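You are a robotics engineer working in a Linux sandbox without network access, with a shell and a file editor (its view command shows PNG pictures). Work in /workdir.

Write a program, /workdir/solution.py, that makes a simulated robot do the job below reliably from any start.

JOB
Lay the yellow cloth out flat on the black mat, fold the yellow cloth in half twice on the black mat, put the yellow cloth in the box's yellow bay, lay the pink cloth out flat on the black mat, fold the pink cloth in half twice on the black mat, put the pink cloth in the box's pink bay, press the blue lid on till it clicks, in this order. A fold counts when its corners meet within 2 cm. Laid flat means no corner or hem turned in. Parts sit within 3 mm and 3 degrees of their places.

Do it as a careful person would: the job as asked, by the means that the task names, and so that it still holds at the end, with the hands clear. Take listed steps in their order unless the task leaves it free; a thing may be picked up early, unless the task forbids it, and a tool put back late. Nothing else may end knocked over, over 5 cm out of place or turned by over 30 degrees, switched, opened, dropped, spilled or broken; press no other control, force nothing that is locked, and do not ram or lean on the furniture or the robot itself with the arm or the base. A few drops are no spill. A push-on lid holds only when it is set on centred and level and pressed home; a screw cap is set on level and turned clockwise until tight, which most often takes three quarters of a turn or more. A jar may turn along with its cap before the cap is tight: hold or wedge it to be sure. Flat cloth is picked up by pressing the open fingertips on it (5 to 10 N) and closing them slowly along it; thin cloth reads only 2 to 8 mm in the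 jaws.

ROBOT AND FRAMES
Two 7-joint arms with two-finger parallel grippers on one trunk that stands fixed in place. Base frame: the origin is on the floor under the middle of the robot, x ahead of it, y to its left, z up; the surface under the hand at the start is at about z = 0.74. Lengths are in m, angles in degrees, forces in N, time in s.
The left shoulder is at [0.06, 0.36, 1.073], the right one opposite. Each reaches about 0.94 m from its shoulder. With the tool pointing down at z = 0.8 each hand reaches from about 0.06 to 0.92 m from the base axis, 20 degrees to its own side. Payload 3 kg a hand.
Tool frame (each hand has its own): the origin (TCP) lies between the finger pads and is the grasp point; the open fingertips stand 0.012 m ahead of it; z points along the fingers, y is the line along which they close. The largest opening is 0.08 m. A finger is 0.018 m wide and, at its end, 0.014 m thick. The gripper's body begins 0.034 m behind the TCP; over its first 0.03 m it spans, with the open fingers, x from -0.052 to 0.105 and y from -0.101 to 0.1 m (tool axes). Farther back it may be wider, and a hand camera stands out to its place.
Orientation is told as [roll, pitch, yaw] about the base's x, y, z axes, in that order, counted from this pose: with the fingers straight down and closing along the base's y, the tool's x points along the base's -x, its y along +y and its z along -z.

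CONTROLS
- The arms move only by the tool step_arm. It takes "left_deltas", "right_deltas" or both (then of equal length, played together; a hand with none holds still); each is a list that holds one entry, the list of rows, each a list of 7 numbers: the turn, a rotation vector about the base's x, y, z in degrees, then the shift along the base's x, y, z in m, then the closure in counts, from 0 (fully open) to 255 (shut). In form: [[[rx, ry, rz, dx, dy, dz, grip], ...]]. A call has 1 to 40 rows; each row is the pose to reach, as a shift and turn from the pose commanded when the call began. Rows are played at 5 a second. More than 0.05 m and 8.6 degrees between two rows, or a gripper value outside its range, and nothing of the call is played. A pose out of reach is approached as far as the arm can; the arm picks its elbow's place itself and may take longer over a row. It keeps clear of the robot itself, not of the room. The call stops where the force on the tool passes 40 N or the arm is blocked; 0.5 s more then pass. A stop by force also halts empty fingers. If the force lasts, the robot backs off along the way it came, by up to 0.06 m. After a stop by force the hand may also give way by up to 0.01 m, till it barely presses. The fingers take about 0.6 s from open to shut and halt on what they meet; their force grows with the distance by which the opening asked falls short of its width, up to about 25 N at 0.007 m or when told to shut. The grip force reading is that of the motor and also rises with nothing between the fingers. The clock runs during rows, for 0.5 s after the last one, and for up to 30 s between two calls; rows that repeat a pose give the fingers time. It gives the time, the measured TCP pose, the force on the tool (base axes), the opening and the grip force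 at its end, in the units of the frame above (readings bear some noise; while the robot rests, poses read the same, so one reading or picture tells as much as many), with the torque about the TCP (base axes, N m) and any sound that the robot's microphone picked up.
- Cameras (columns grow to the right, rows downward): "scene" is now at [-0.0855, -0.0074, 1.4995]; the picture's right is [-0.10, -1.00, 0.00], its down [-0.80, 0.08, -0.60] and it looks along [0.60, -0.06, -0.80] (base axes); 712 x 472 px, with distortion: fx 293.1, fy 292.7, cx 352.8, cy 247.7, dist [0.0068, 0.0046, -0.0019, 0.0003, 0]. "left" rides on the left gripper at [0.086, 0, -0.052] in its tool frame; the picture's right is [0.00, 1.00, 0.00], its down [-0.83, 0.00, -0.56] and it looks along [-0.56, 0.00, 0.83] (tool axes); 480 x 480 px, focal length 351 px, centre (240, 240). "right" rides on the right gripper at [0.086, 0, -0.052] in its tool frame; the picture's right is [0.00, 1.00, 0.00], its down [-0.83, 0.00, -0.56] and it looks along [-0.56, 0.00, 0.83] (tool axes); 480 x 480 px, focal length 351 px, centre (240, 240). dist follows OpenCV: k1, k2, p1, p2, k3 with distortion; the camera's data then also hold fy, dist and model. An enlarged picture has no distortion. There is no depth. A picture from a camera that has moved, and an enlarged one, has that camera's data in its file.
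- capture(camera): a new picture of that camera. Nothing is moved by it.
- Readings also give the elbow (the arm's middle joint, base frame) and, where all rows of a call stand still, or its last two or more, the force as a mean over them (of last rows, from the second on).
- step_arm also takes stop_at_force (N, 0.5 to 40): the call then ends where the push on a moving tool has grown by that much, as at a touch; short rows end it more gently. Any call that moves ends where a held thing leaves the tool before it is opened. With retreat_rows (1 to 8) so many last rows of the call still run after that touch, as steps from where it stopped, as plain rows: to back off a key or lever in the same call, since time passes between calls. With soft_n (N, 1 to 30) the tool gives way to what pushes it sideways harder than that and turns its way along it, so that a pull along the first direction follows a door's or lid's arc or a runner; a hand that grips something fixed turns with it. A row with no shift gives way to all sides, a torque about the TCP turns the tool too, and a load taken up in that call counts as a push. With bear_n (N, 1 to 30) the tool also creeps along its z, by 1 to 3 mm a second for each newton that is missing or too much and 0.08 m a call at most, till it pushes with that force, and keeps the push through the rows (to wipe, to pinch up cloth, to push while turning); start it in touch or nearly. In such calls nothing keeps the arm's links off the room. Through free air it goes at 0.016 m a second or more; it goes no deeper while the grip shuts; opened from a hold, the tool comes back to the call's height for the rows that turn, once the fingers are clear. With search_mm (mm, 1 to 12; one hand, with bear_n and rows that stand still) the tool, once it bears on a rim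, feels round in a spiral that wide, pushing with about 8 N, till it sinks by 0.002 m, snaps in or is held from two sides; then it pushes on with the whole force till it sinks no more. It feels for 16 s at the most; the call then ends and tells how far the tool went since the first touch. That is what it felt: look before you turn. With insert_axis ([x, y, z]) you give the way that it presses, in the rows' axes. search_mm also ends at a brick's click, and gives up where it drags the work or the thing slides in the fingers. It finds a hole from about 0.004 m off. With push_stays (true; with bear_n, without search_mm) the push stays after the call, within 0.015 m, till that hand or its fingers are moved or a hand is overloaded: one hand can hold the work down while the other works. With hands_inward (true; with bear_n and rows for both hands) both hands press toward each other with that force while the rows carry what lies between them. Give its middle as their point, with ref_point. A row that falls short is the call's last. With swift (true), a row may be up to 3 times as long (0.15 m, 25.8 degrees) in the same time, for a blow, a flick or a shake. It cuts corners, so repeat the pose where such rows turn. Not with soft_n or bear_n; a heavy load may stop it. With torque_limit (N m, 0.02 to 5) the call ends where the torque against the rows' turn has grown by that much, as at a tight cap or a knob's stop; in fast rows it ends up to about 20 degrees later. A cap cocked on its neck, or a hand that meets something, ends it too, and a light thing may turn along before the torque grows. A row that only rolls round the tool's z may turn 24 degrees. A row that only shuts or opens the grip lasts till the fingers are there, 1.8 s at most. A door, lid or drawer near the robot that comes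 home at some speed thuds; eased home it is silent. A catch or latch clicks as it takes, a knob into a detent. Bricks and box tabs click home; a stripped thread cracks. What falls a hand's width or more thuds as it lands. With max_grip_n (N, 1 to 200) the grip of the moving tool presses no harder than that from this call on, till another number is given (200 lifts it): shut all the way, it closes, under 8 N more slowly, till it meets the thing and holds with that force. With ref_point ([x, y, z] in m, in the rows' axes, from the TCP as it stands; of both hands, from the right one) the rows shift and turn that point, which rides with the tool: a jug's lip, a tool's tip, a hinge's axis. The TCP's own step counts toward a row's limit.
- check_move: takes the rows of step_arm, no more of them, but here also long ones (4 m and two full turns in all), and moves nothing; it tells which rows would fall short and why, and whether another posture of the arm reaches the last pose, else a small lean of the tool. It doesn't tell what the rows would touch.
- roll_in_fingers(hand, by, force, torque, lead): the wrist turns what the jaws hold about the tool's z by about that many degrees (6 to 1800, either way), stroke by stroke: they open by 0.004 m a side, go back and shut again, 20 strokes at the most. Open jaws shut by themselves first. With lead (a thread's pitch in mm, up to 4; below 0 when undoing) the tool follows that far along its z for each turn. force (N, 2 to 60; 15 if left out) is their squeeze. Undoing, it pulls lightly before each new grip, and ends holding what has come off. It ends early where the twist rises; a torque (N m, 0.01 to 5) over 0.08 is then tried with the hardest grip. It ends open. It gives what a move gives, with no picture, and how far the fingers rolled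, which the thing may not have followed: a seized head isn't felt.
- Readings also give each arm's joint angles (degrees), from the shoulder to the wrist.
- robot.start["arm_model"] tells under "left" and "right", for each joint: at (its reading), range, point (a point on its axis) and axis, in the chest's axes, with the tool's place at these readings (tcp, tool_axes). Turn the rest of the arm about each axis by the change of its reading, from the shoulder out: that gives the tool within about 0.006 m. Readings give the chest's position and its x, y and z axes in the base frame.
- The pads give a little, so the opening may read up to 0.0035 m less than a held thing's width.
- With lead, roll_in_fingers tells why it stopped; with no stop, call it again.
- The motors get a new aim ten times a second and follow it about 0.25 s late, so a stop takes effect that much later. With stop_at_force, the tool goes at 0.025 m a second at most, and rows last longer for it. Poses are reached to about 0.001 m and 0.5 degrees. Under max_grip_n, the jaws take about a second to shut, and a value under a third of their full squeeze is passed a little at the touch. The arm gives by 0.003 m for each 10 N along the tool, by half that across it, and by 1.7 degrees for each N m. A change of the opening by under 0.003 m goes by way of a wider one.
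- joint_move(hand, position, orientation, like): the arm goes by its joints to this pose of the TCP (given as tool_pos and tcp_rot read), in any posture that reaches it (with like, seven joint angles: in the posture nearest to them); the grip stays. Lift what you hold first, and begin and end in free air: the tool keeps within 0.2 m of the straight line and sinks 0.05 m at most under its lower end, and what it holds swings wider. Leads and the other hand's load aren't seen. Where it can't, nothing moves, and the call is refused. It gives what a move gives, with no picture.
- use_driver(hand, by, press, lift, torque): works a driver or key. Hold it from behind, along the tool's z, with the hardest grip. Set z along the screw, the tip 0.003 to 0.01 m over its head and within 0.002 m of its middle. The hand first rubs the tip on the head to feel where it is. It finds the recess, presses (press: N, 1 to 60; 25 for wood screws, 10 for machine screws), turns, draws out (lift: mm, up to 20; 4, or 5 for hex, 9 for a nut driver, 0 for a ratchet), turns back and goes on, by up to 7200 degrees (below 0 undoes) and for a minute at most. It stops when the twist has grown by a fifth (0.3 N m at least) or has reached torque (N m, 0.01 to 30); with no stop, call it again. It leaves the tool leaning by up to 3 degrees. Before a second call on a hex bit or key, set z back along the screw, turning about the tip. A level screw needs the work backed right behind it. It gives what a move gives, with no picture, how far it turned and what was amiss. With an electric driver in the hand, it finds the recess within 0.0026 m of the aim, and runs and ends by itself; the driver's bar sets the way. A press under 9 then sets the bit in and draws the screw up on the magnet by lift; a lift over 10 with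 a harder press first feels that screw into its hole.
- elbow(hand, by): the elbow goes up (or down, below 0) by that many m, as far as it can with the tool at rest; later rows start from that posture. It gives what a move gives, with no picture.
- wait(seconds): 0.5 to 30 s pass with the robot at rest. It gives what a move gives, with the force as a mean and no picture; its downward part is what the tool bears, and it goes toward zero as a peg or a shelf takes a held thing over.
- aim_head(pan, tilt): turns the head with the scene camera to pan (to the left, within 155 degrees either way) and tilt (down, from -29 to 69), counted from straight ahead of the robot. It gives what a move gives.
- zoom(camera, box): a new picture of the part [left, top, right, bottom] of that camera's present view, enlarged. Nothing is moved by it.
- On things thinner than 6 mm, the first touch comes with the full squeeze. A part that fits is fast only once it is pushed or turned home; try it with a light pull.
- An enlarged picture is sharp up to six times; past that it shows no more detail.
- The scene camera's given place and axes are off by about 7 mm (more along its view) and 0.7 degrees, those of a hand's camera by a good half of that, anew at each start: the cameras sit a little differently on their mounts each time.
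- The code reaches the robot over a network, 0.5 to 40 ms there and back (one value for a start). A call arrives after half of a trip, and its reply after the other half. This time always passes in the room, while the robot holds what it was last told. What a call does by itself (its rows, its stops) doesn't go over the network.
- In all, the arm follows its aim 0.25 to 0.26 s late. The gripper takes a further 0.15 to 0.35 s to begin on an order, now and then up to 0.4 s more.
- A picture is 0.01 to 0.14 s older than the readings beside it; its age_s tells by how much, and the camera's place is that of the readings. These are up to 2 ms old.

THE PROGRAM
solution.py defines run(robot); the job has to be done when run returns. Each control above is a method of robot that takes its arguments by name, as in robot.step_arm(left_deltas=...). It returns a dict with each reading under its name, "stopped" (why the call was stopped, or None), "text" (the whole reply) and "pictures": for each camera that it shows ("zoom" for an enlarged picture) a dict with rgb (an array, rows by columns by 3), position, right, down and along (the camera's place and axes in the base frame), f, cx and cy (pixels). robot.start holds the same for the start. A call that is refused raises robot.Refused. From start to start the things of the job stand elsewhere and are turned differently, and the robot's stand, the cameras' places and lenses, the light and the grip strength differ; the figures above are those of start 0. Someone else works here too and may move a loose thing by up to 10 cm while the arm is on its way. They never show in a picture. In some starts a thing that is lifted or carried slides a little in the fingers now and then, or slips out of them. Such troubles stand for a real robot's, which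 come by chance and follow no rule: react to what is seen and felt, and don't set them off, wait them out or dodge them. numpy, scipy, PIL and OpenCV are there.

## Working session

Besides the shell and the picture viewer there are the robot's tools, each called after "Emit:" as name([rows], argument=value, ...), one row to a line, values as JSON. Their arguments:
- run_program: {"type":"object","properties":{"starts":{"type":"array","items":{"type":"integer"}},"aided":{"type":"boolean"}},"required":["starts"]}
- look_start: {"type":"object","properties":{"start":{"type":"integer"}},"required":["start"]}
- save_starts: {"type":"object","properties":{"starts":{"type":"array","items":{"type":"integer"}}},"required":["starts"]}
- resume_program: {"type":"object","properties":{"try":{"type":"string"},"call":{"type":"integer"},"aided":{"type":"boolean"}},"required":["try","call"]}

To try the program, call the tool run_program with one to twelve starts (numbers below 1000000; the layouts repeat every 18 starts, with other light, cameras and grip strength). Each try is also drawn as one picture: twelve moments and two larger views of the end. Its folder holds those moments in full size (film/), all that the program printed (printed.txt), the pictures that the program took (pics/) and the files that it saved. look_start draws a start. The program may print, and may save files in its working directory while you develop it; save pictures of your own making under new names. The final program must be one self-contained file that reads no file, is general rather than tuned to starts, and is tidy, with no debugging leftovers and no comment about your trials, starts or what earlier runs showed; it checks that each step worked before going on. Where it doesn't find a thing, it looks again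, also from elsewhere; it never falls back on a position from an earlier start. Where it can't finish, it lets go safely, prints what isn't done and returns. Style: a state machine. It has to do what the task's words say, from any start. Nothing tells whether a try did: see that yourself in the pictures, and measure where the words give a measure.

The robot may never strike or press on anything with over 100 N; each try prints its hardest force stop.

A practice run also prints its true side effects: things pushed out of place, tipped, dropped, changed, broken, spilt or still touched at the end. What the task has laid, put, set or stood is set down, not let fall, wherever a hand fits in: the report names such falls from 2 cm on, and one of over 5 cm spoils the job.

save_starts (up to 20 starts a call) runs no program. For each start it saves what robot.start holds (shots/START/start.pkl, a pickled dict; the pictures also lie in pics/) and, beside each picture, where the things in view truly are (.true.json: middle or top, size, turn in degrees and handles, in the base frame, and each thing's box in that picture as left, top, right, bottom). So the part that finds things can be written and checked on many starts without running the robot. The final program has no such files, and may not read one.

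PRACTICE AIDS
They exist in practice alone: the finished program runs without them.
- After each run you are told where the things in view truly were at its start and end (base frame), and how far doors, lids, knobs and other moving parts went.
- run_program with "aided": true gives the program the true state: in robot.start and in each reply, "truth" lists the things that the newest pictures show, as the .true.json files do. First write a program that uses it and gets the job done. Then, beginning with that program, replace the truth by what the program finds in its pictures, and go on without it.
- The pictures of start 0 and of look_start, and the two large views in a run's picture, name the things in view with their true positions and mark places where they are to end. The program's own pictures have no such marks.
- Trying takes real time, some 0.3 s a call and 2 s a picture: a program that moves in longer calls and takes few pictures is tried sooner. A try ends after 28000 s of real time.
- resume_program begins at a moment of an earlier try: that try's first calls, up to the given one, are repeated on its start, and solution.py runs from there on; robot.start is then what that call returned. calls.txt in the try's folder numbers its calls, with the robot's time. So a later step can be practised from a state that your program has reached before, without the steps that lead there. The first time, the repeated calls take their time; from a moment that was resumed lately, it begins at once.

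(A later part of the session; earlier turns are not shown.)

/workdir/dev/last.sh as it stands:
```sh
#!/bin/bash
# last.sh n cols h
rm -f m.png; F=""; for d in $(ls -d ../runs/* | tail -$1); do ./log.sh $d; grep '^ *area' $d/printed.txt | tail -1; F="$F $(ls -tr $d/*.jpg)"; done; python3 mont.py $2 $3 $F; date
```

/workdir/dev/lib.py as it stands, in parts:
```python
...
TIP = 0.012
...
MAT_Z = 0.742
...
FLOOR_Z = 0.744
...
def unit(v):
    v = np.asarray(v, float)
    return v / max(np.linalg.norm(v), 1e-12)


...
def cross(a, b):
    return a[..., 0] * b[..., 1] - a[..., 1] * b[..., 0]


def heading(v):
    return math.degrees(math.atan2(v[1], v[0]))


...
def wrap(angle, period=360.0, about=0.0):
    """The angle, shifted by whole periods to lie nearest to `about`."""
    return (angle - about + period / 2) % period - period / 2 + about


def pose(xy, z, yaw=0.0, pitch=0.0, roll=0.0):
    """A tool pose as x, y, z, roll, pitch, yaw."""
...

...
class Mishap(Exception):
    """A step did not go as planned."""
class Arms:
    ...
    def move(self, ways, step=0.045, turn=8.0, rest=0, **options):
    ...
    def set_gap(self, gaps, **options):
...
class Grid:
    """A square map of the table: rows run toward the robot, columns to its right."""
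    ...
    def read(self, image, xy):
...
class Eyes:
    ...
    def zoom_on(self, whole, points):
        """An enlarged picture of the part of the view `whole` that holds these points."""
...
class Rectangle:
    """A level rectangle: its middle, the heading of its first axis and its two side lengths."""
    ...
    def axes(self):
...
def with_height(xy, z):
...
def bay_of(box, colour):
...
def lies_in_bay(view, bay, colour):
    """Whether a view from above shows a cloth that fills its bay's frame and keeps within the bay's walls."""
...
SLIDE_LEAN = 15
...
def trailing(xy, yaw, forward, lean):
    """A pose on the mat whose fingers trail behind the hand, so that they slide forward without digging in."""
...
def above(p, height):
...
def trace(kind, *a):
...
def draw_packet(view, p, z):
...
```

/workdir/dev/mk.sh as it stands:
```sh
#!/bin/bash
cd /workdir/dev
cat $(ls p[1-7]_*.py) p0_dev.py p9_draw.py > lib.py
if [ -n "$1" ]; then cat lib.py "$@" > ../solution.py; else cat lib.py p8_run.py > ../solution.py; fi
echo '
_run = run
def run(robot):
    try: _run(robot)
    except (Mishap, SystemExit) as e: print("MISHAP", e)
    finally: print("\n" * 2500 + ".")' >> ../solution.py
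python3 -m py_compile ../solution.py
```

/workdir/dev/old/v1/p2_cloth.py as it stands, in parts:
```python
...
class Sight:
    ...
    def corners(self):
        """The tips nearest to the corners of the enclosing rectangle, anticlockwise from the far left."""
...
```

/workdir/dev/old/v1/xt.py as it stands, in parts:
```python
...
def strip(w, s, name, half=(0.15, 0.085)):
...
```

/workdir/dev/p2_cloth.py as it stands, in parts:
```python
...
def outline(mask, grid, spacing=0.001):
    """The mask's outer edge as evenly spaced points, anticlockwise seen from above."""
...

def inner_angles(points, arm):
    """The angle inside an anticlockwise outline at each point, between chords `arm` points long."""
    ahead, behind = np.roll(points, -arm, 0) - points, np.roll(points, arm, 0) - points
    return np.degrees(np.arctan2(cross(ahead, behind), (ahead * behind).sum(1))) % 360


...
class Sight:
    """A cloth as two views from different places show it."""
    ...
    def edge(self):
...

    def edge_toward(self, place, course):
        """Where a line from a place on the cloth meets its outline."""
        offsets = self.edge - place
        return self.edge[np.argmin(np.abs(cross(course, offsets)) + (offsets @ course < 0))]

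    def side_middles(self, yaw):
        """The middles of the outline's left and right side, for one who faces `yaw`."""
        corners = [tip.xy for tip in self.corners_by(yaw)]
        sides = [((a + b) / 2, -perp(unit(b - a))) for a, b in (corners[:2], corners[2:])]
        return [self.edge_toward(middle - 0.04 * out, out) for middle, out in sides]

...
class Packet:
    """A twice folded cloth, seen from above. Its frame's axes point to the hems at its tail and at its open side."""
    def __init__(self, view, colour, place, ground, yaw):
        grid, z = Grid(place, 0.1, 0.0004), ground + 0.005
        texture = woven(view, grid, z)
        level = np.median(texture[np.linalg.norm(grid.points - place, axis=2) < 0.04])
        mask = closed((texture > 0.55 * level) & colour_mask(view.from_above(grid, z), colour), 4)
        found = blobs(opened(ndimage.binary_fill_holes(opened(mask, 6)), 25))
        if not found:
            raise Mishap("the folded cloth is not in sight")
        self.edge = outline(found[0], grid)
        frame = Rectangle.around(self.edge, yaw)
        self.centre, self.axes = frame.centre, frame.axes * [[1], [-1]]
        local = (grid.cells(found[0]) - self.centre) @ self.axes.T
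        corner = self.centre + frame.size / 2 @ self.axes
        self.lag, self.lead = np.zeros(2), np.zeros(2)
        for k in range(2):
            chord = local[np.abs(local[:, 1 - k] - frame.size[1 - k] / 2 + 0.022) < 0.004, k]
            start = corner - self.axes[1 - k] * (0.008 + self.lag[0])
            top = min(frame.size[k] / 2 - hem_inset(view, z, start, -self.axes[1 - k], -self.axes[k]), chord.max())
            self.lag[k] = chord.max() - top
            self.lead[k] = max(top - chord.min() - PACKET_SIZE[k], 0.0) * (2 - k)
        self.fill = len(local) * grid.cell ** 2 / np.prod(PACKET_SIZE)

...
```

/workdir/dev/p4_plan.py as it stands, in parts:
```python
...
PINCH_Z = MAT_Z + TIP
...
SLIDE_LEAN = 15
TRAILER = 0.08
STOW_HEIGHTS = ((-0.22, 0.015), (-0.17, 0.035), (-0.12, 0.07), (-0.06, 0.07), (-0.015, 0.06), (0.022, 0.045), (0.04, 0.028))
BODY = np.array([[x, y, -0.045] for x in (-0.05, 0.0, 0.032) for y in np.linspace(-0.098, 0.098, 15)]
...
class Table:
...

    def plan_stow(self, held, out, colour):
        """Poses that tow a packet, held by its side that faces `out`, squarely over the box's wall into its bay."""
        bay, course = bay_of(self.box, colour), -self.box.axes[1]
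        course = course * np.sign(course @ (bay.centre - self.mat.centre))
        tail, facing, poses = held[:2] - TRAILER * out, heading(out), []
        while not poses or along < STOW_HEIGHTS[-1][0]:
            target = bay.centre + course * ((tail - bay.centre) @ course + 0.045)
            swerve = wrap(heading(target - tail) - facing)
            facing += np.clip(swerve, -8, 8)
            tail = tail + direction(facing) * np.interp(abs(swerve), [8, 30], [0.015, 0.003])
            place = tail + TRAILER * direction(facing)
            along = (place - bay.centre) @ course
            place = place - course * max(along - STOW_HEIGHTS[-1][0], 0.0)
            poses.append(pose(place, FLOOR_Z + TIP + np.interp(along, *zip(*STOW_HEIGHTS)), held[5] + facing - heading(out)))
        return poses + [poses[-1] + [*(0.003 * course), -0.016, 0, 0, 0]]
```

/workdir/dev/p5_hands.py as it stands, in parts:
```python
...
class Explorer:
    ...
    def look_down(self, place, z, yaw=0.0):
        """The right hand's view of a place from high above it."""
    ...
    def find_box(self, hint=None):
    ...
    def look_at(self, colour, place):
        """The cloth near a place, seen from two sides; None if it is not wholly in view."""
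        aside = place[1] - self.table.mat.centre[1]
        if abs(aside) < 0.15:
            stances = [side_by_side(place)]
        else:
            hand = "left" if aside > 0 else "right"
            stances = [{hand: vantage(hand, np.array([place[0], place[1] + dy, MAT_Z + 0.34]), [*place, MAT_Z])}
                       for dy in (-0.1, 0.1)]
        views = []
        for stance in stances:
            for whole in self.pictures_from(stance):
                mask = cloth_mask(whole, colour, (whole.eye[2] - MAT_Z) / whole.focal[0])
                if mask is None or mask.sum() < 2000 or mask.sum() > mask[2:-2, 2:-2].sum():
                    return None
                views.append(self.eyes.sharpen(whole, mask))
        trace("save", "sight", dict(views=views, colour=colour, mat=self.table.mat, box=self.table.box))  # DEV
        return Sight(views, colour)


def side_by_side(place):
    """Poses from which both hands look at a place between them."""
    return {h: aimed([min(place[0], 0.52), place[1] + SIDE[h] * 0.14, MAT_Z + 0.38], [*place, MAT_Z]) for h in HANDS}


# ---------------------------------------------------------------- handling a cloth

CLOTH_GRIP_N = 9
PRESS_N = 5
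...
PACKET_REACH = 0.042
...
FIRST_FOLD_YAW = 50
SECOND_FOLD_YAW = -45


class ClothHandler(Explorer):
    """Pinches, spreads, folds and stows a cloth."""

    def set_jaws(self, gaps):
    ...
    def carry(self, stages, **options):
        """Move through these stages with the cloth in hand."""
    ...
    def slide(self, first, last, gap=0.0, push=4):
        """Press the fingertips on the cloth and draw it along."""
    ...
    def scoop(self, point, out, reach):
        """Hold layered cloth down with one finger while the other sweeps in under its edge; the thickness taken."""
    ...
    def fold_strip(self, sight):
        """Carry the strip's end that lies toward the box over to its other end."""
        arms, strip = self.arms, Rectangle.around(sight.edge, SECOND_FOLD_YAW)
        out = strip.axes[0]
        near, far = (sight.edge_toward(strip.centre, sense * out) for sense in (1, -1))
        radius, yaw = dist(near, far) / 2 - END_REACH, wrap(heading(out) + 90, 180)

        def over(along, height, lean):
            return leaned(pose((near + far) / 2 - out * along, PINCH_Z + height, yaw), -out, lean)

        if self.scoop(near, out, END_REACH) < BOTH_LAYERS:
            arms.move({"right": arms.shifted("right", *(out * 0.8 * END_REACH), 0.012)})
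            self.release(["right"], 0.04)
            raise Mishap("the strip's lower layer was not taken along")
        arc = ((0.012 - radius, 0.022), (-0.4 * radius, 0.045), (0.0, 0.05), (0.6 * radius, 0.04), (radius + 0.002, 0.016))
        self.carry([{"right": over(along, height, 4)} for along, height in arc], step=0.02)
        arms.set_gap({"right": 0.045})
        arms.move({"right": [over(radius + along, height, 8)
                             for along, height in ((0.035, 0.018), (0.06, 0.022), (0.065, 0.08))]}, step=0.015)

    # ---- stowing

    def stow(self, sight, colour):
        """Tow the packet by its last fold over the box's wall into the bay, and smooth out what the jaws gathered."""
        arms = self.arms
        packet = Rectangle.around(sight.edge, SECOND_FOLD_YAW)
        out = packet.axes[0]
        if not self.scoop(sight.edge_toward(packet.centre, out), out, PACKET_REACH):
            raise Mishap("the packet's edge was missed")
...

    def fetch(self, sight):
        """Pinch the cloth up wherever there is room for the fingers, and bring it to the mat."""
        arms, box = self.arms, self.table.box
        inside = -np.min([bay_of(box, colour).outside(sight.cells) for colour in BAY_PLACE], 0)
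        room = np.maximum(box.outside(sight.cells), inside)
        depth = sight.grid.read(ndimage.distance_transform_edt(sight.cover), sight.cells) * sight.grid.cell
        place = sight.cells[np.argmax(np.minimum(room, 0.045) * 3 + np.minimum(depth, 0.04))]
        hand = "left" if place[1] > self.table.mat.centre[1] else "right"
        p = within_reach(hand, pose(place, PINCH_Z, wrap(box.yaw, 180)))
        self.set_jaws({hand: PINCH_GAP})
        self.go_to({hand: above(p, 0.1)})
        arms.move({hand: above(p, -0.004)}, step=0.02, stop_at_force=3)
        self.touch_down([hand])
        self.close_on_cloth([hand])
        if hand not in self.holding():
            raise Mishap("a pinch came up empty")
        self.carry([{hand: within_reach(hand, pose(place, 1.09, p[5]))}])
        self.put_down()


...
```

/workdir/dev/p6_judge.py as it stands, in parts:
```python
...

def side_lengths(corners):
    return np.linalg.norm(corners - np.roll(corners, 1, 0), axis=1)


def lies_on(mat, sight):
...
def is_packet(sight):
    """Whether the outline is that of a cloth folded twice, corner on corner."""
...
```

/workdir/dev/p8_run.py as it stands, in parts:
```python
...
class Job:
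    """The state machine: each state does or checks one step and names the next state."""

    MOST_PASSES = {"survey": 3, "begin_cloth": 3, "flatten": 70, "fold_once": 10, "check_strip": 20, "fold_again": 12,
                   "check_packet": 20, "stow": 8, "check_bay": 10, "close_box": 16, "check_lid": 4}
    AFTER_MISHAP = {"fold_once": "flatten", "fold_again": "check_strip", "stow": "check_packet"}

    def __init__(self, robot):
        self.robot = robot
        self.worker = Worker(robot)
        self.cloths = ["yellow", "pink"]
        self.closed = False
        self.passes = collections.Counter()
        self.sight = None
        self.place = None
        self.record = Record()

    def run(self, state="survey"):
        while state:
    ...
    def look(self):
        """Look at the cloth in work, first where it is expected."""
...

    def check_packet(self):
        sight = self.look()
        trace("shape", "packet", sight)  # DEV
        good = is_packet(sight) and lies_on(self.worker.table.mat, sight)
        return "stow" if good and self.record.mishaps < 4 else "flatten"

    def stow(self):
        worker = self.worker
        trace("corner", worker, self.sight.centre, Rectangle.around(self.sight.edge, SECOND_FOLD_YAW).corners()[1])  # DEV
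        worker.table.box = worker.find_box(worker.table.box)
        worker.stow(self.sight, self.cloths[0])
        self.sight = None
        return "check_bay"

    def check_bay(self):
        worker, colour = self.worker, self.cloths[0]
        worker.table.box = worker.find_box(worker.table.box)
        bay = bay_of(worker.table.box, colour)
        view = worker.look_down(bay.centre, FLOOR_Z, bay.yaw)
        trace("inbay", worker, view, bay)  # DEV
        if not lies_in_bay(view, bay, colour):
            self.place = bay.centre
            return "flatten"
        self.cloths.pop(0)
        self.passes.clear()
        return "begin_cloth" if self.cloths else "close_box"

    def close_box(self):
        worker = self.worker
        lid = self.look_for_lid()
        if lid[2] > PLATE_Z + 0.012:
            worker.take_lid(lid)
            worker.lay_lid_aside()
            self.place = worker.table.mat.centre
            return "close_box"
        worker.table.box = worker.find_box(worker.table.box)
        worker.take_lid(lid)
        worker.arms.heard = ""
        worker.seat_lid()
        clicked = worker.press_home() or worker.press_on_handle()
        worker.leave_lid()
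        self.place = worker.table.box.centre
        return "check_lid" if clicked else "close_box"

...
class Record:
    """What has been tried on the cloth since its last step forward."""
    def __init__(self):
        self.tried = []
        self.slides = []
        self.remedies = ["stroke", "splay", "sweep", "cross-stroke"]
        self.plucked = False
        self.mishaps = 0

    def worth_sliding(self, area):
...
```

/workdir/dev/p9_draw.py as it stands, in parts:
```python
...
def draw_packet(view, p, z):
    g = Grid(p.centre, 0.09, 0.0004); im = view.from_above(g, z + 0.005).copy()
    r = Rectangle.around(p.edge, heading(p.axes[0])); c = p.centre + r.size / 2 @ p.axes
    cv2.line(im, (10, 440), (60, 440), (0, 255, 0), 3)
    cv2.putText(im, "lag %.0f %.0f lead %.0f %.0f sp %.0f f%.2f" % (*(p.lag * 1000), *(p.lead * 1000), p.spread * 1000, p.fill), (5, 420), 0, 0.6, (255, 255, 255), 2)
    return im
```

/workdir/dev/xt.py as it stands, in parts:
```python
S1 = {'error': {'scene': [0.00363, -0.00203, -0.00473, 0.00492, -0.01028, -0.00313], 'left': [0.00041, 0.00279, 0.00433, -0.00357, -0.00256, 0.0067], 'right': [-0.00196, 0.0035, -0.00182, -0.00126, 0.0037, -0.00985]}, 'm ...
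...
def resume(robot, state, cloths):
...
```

View /workdir/dev/m.png

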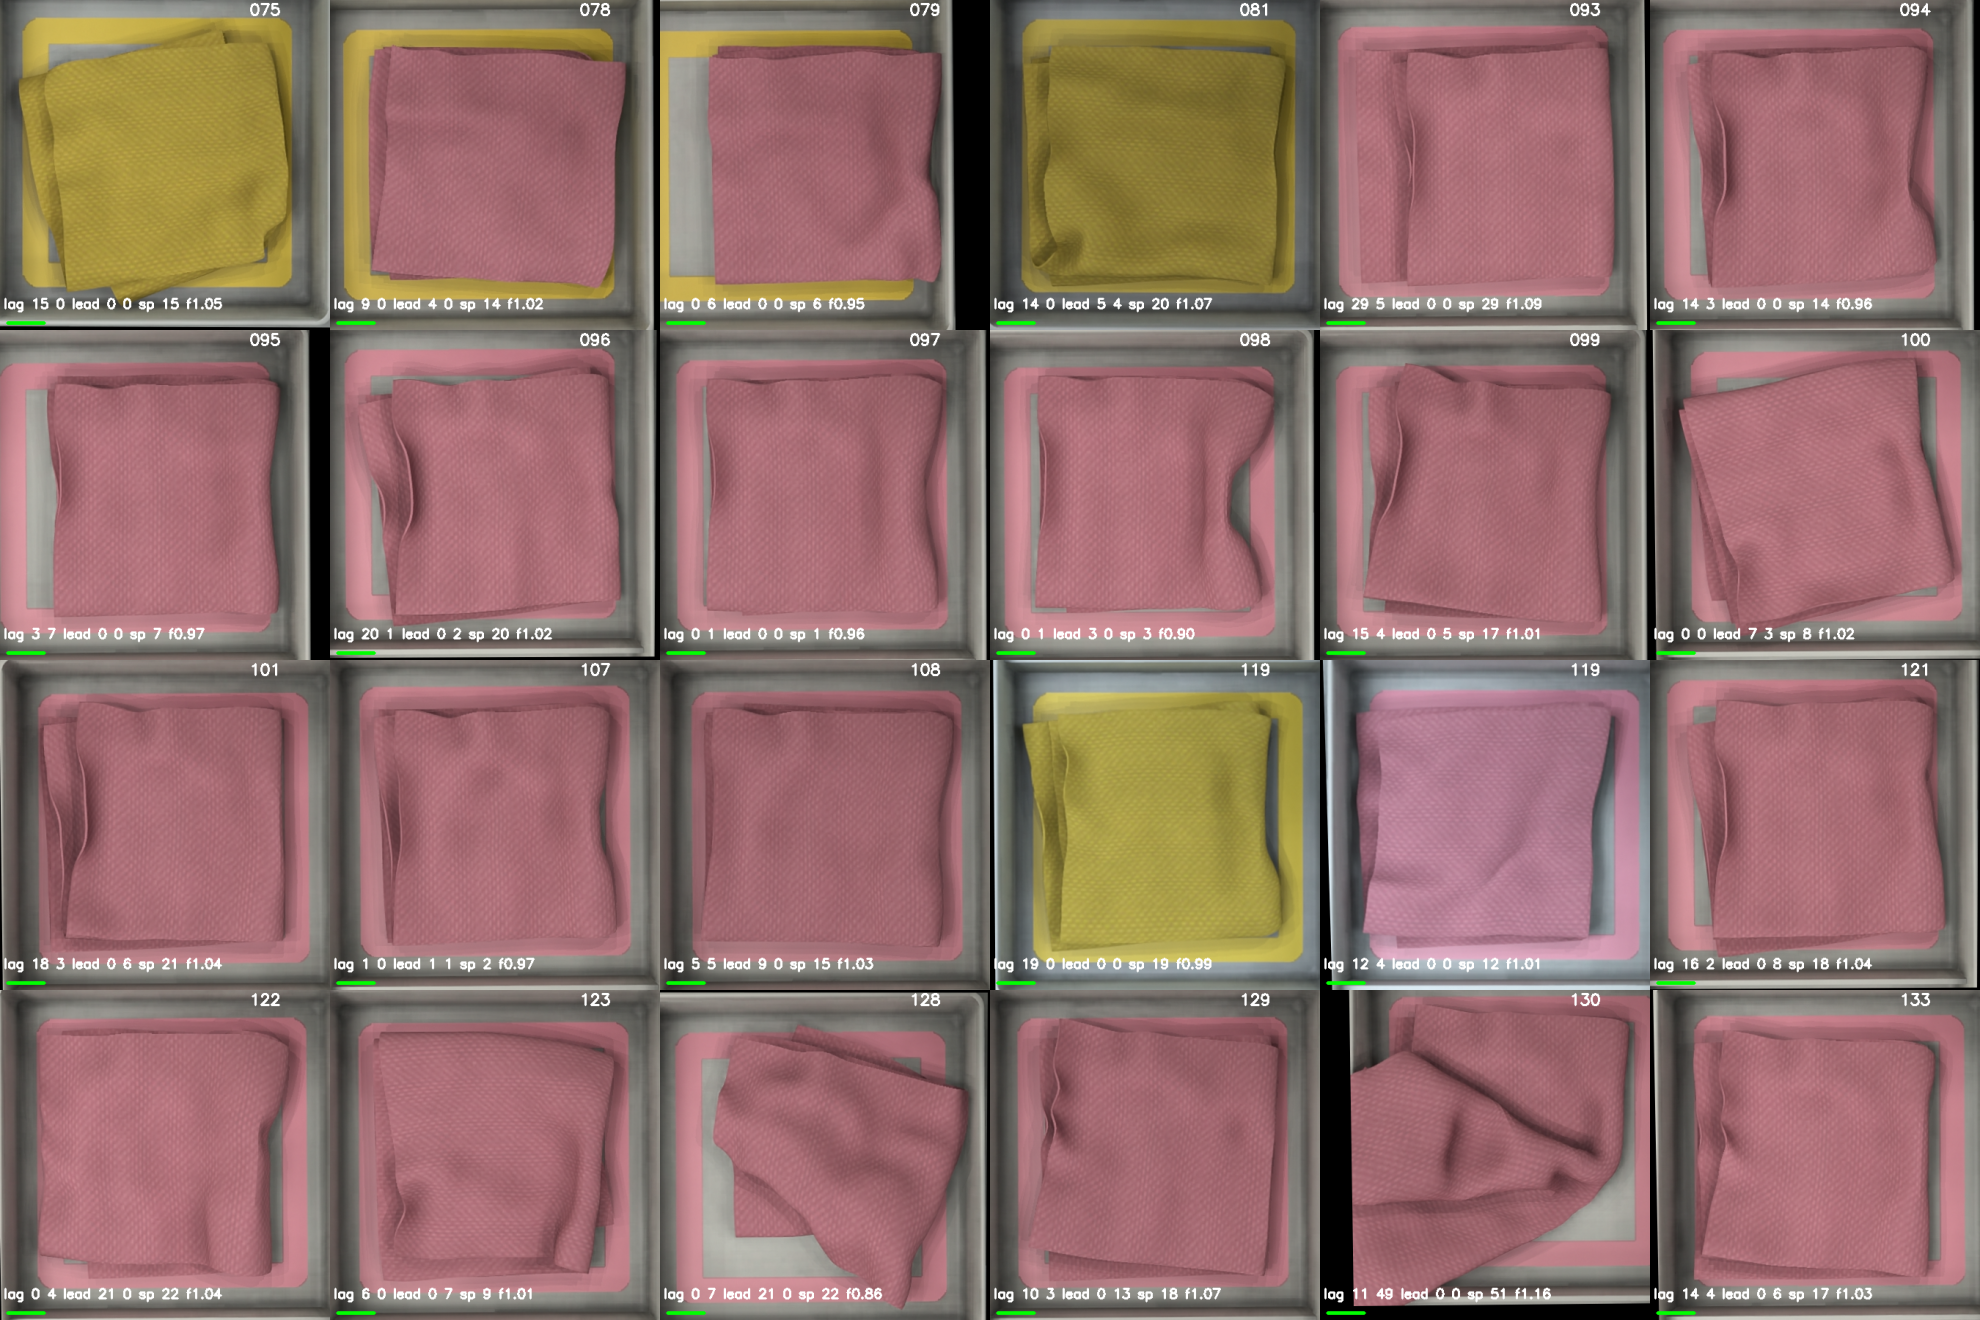

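```bash
cd /workdir/dev; python3 - <<'E'
import re
s=open('p4_plan.py').read()
a=s.index("\n    def plan_stow(")
s=s[:a]
s=s.replace("TRAILER = 0.08\n","")
s=re.sub(r"STOW_HEIGHTS = .*\n","",s)
open('p4_plan.py','w').write(s)

s=open('p5_hands.py').read()
a=s.index("    # ---- stowing"); b=s.index("    def fetch(")
s=s[:a]+'''    def shift_layers(self, packet):
        """Stroke the packet's upper layers the way that brings its corners together."""
        shift = packet.wanted_shift / STROKE_YIELD
        shift *= min(0.035 / max(np.linalg.norm(shift), 1e-6), 1.0)
        start = packet.centre + np.array(STROKE_PLACE) @ packet.axes
        z, yaw = packet.z + TIP, wrap(heading(packet.axes[1]), 180)
        self.slide(*({"right": pose(place, z, yaw)} for place in (start, start + shift)))

    # ---- stowing

    def stow(self, packet, bay):
        """Let the packet hang from its last fold, trail it over the box's wall into the bay, and lay the fold over."""
        arms, out, course = self.arms, -packet.axes[0], unit(bay.axes[1] * (bay.axes[1] @ (bay.centre - packet.centre)))
        if not self.scoop(edge_toward(packet.edge, packet.centre, out), out, PACKET_REACH):
            raise Mishap("the packet's edge was missed")
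        held = arms.aim["right"]
        yaw = held[5] + wrap(heading(course) - heading(out))

        def over_bay(path):
            return [pose(bay.centre + course * along, FLOOR_Z + TIP + height, yaw) for along, height in path]

        rise = [pose(held[:2] - out * back, PINCH_Z + height, held[5]) for back, height in ((0.01, 0.05), (0.03, 0.108))]
        self.carry([{"right": p} for p in rise + over_bay(WAY_INTO_BAY[:1])], step=0.025, rest=3)
        self.carry([{"right": p} for p in over_bay(WAY_INTO_BAY[1:])], step=0.025)
        arms.set_gap({"right": 0.02})
        arms.move({"right": over_bay(WAY_OUT_OF_BAY)}, step=0.015)

'''+s[b:]
s=s.replace("SECOND_FOLD_YAW = -45\n","""SECOND_FOLD_YAW = -45
STROKE_YIELD = 0.7
STROKE_PLACE = [-0.015, 0.015]
WAY_INTO_BAY = ((-0.13, 0.106), (-0.09, 0.096), (-0.06, 0.085), (-0.015, 0.06), (0.021, 0.045), (0.033, 0.028), (0.035, 0.012))
WAY_OUT_OF_BAY = ((0.054, 0.02), (0.056, 0.042), (0.08, 0.046), (0.08, 0.1))
""")
s=s.replace("sight.edge_toward(strip.centre, sense * out)","edge_toward(sight.edge, strip.centre, sense * out)")
s=s.replace('''        return Sight(views, colour)
''','''        return Sight(views, colour)

    def look_at_packet(self, colour, place, ground, tail):
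        """The layers of a folded cloth whose hems point about toward the heading `tail`."""
        view = self.look_down(place, ground)
        fine = self.eyes.zoom_on(view, with_height(Rectangle(place, 0, (0.19, 0.19)).corners(), ground))
        packet = Packet(fine, colour, place, ground, tail)
        trace("save", "packet", dict(fine=fine, colour=colour, place=place, ground=ground, tail=tail))  # DEV
        trace("img", "layers", draw_packet(fine, packet, ground)); trace("layers", packet.lag, packet.lead, packet.spread)  # DEV
        return packet
''')
open('p5_hands.py','w').write(s)

s=open('p2_cloth.py').read()
s=s.replace('''    def edge_toward(self, place, course):
        """Where a line from a place on the cloth meets its outline."""
        offsets = self.edge - place
        return self.edge[np.argmin(np.abs(cross(course, offsets)) + (offsets @ course < 0))]

''','')
s=s.replace('''def inner_angles(''','''def edge_toward(edge, place, course):
    """Where a line from a place inside an outline meets it."""
    offsets = edge - place
    return edge[np.argmin(np.abs(cross(course, offsets)) + (offsets @ course < 0))]


def inner_angles(''',1)
s=s.replace("self.edge_toward(","edge_toward(self.edge, ")
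s=s.replace("        self.edge = outline(found[0], grid)\n","        self.edge, self.z = outline(found[0], grid), z\n")
open('p2_cloth.py','w').write(s)

s=open('p8_run.py').read()
a=s.index("    def check_packet("); b=s.index("    def close_box(")
s=s[:a]+'''    def check_packet(self):
        sight = self.look()
        trace("shape", "packet", sight)  # DEV
        self.place = sight.centre
        good = is_packet(sight) and lies_on(self.worker.table.mat, sight)
        return "check_corners" if good and self.record.mishaps < 4 else "flatten"

    def check_corners(self):
        self.packet = self.worker.look_at_packet(self.cloths[0], self.place, MAT_Z, SECOND_FOLD_YAW + 180)
        self.sight, self.place = None, self.packet.centre
        if self.neaten(self.packet):
            return "check_corners"
        return "stow" if self.packet.spread < CORNERS_MEET else "flatten"

    def neaten(self, packet):
        """Stroke the corners of a packet closer together; False if they need no more, or got their share."""
        worthwhile = np.linalg.norm(packet.wanted_shift) > 0.008 and packet.spread > 0.012 and self.record.strokes < 3
        if worthwhile:
            self.record.strokes += 1
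            self.worker.shift_layers(packet)
        return worthwhile

    def stow(self):
        worker = self.worker
        worker.table.box = worker.find_box(worker.table.box)
        worker.stow(self.packet, bay_of(worker.table.box, self.cloths[0]))
        self.record = Record()
        return "check_bay"

    def check_bay(self):
        worker, colour = self.worker, self.cloths[0]
        bay = bay_of(worker.table.box, colour)
        self.place = bay.centre
        if not lies_in_bay(worker.look_down(bay.centre, FLOOR_Z, bay.yaw), bay, colour):
            return "flatten"
        packet = worker.look_at_packet(colour, bay.centre, FLOOR_Z, wrap(bay.yaw + 90, 180, 90))
        if self.neaten(packet):
            return "check_bay"
        if packet.spread > CORNERS_MEET:
            return "flatten"
        self.cloths.pop(0)
        self.passes.clear()
        self.place = None
        return "begin_cloth" if self.cloths else "close_box"

'''+s[b:]
s=s.replace('''"check_packet": 20, "stow": 8, "check_bay": 10,''','''"check_packet": 20, "check_corners": 30, "stow": 8, "check_bay": 20,
                  ''')
s=s.replace('''"stow": "check_packet"}''','''"check_corners": "check_packet",
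                    "stow": "check_packet"}''')
s=s.replace("        self.place = None\n        self.record = Record()\n\n    def run","        self.packet = None\n        self.place = None\n        self.record = Record()\n\n    def run")
s=s.replace("        self.plucked = False\n","        self.plucked = False\n        self.strokes = 0\n")
open('p8_run.py','w').write(s)
s=open('p6_judge.py').read()
s=s.replace("def side_lengths(","CORNERS_MEET = 0.019\n\n\ndef side_lengths(",1)
open('p6_judge.py','w').write(s)
E
cat > e60.py <<'E'
def run(robot):
    job, w = resume(robot, S1, ["pink"])
    job.close_box = lambda: None
    job.flatten = lambda: None
    job.run("check_strip")
E
./mk.sh p8_run.py xt.py e60.py; grep -n "edge_toward" p*.py
```

```text
p2_cloth.py:43:def edge_toward(edge, place, course):
p2_cloth.py:265:        return [edge_toward(self.edge, middle - 0.04 * out, out) for middle, out in sides]
p2_cloth.py:284:            tips.append(Tip(edge_toward(self.edge, self.centre, out), 0.0))
p5_hands.py:359:        near, far = (edge_toward(sight.edge, strip.centre, sense * out) for sense in (1, -1))
p5_hands.py:388:        if not self.scoop(edge_toward(packet.edge, packet.centre, out), out, PACKET_REACH):
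```

Emit:
resume_program(try="056_start1", call=254)

```text
start 1: the program ran to its end; ended at 388 s after 88 calls; force stops 0; side effects: none; picture: runs/134_start1/film.png
truly, at the start (base frame, m): yellow cloth middle [0.449, 0.402, 0.761]; black mat top [0.545, 0.07, 0.742], turned -90.0 degrees; box's yellow bay top [0.467, -0.205, 0.744], turned -90.0 degrees; pink cloth middle [0.72, 0.404, 0.755]; box's pink bay top [0.642, -0.205, 0.744], turned -90.0 degrees; blue lid middle [0.555, -0.412, 0.757], turned -93.0 degrees; grey wipe box middle [0.555, -0.205, 0.76], turned -90.0 degrees; folded work t-shirt middle [0.575, 0.728, 0.769], turned -89.0 degrees; folded work t-shirt middle [0.571, 0.718, 0.749], turned -91.0 degrees
truly, at the end (base frame, m): yellow cloth middle [0.449, 0.402, 0.761]; black mat top [0.545, 0.07, 0.742], turned -90.0 degrees; box's yellow bay top [0.467, -0.205, 0.744], turned -90.0 degrees; pink cloth middle [0.633, -0.186, 0.75]; box's pink bay top [0.642, -0.205, 0.744], turned -90.0 degrees; blue lid middle [0.555, -0.412, 0.757], turned -93.0 degrees; grey wipe box middle [0.555, -0.205, 0.76], turned -90.0 degrees; folded work t-shirt middle [0.575, 0.728, 0.769], turned -89.0 degrees; folded work t-shirt middle [0.571, 0.718, 0.749], turned -91.0 degrees















































































































































































































































































































































































































































































































































































































































































































































































































































































































































































































































































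


















































































































































































































































































































































































































































































































































































































































































































































































































































































































































































































































































































































































































































































































































































































































































































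.
```

```bash
cd /workdir/dev; ./last.sh 1 4 400
```

```text
check_strip 1 t 295;a319;fold_again 1 t 295;scooped 5;check_packet 1 t 314;a160;check_corners 1 t 316; layers 3;layers [81, 125] [, ] 149;check_corners 2 t 329; layers 4;layers [05, 17] [16, ] 166;check_corners 3 t 338; layers 5;layers [43, 13] [5, 22] 99;stow 1 t 340;scooped 96;check_bay 1 t 365;bay 0.9997 [np.float64(-9127120747089157)]; layers 7;layers [523, ] [, 31] 524;check_bay 2 t 375;bay 0.9722 [np.float64(-8136662284353571)]; layers 8;layers [193, 53] [, 111] 253;check_bay 3 t 386;bay 0.8765 [np.float64(-6122389714361839)]; layers 9;layers [, 09] [, 2] 29;close_box 1 t 387;Not done: pressing the lid on;

   area 0.0160 [0.1294 0.1287] yaw -39 fill 0.964 at [0.479 0.121]
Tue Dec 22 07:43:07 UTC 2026
```

View /workdir/dev/m.png

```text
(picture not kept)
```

```bash
cd /workdir/dev; python3 - <<'E'
s=open('p5_hands.py').read()
a=s.index("    def shift_layers("); b=s.index("    # ---- stowing")
s=s[:a]+'''    def nudge_corner(self, packet):
        """Draw the packet's top layer taut toward its loose corner; the light touch slips once it is."""
        out = unit(packet.axes.sum(0))
        start, yaw = packet.corner - 0.04 * out, wrap(heading(out), 180, -45)
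        self.slide(*({"left": above(trailing(place, yaw, out, SLIDE_LEAN), 0.005)}
                     for place in (start, start + 0.012 * out)), push=2.5)

    def shift_layers(self, packet):
        """Stroke the packet's upper half the way that brings the corners together."""
        shift = unit(packet.wanted_shift) * min(np.linalg.norm(packet.wanted_shift) - 0.002, 0.04)
        start = packet.centre + 0.015 * (packet.axes[1] - packet.axes[0])
        z, yaw = packet.z + TIP, wrap(heading(packet.axes[1]), 180)
        self.slide(*({"right": pose(place, z, yaw)} for place in (start, start + shift)))

'''+s[b:]
s=s.replace("STROKE_YIELD = 0.7\nSTROKE_PLACE = [-0.015, 0.015]\n","")
s=s.replace("(0.021, 0.045), (0.033, 0.028), (0.035, 0.012))","(0.025, 0.045), (0.041, 0.028), (0.043, 0.012))")
s=s.replace("WAY_OUT_OF_BAY = ((0.054, 0.02), (0.056, 0.042)","WAY_OUT_OF_BAY = ((0.055, 0.02), (0.056, 0.042)")
s=s.replace("Rectangle(place, 0, (0.19, 0.19)).corners(), ground)","Rectangle(place, tail, (0.16, 0.16)).corners(0.012), ground)")
open('p5_hands.py','w').write(s)
s=open('p2_cloth.py').read()
s=s.replace("grid, z = Grid(place, 0.1, 0.0004), ground + 0.005","grid, z = Grid(place, 0.12, 0.0004), ground + 0.005")
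s=s.replace("        corner = self.centre + frame.size / 2 @ self.axes\n","        self.corner = self.centre + frame.size / 2 @ self.axes\n").replace("start = corner - self.axes[1 - k]","start = self.corner - self.axes[1 - k]")
open('p2_cloth.py','w').write(s)
s=open('p9_draw.py').read()
s=s.replace("g = Grid(p.centre, 0.09, 0.0004)","g = Grid(p.centre, 0.1, 0.0004)").replace("(10, 440), (60, 440)","(10, 490), (60, 490)").replace("(5, 420)","(5, 475)")
open('p9_draw.py','w').write(s)
s=open('p8_run.py').read()
s=s.replace('''        if self.neaten(self.packet):
            return "check_corners"
''','''        if self.packet.lag.max() > 0.006 and not self.record.nudged:
            self.record.nudged = True
            self.worker.nudge_corner(self.packet)
            return "check_corners"
        if self.neaten(self.packet, 0.015):
            return "check_corners"
''')
s=s.replace("def neaten(self, packet):","def neaten(self, packet, enough):").replace("packet.spread > 0.012 and","packet.spread > enough and").replace("if self.neaten(packet):","if self.neaten(packet, 0.012):")
s=s.replace("        self.strokes = 0\n","        self.nudged = False\n        self.strokes = 0\n")
open('p8_run.py','w').write(s)
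E
./mk.sh; cat e53.py kk.sh; grep -l KNOT ../runs/*/printed.txt; ls ../runs | grep 'start25\|start101'
```

```text
def run(robot):
    job, w = resume(robot, S101, ["yellow"]); arms = w.arms
    s, e = knot_pic(job, (0.51, -0.01), "start")
    for name, f in (("diag8", lambda: plough(w, e, unit(e.out + [0, -0.5]), 8, 0)), ("hem8", lambda: plough(w, e, np.array([0, -1.0]), 8, 0))):
        f(); s, e2 = knot_pic(job, e.corner, name)
        if dist(e2.corner, e.corner) > 0.08 or e2.depth < 0.005: break
        e = e2
#!/bin/bash
rm -f m.png; F=""; for d in $(ls -d ../runs/* | tail -${1:-1}); do grep '^@\|suits\|MISH\|Error\|STOP' $d/printed.txt | sed -E 's/e\[[^]]*\]//g' | cut -c1-220; F="$F $(ls -tr $d/*.jpg)"; done; python3 mont.py ${2:-4} ${3:-240} $F; date
../runs/120_start101/printed.txt
081_start25
119_start101
120_start101
```

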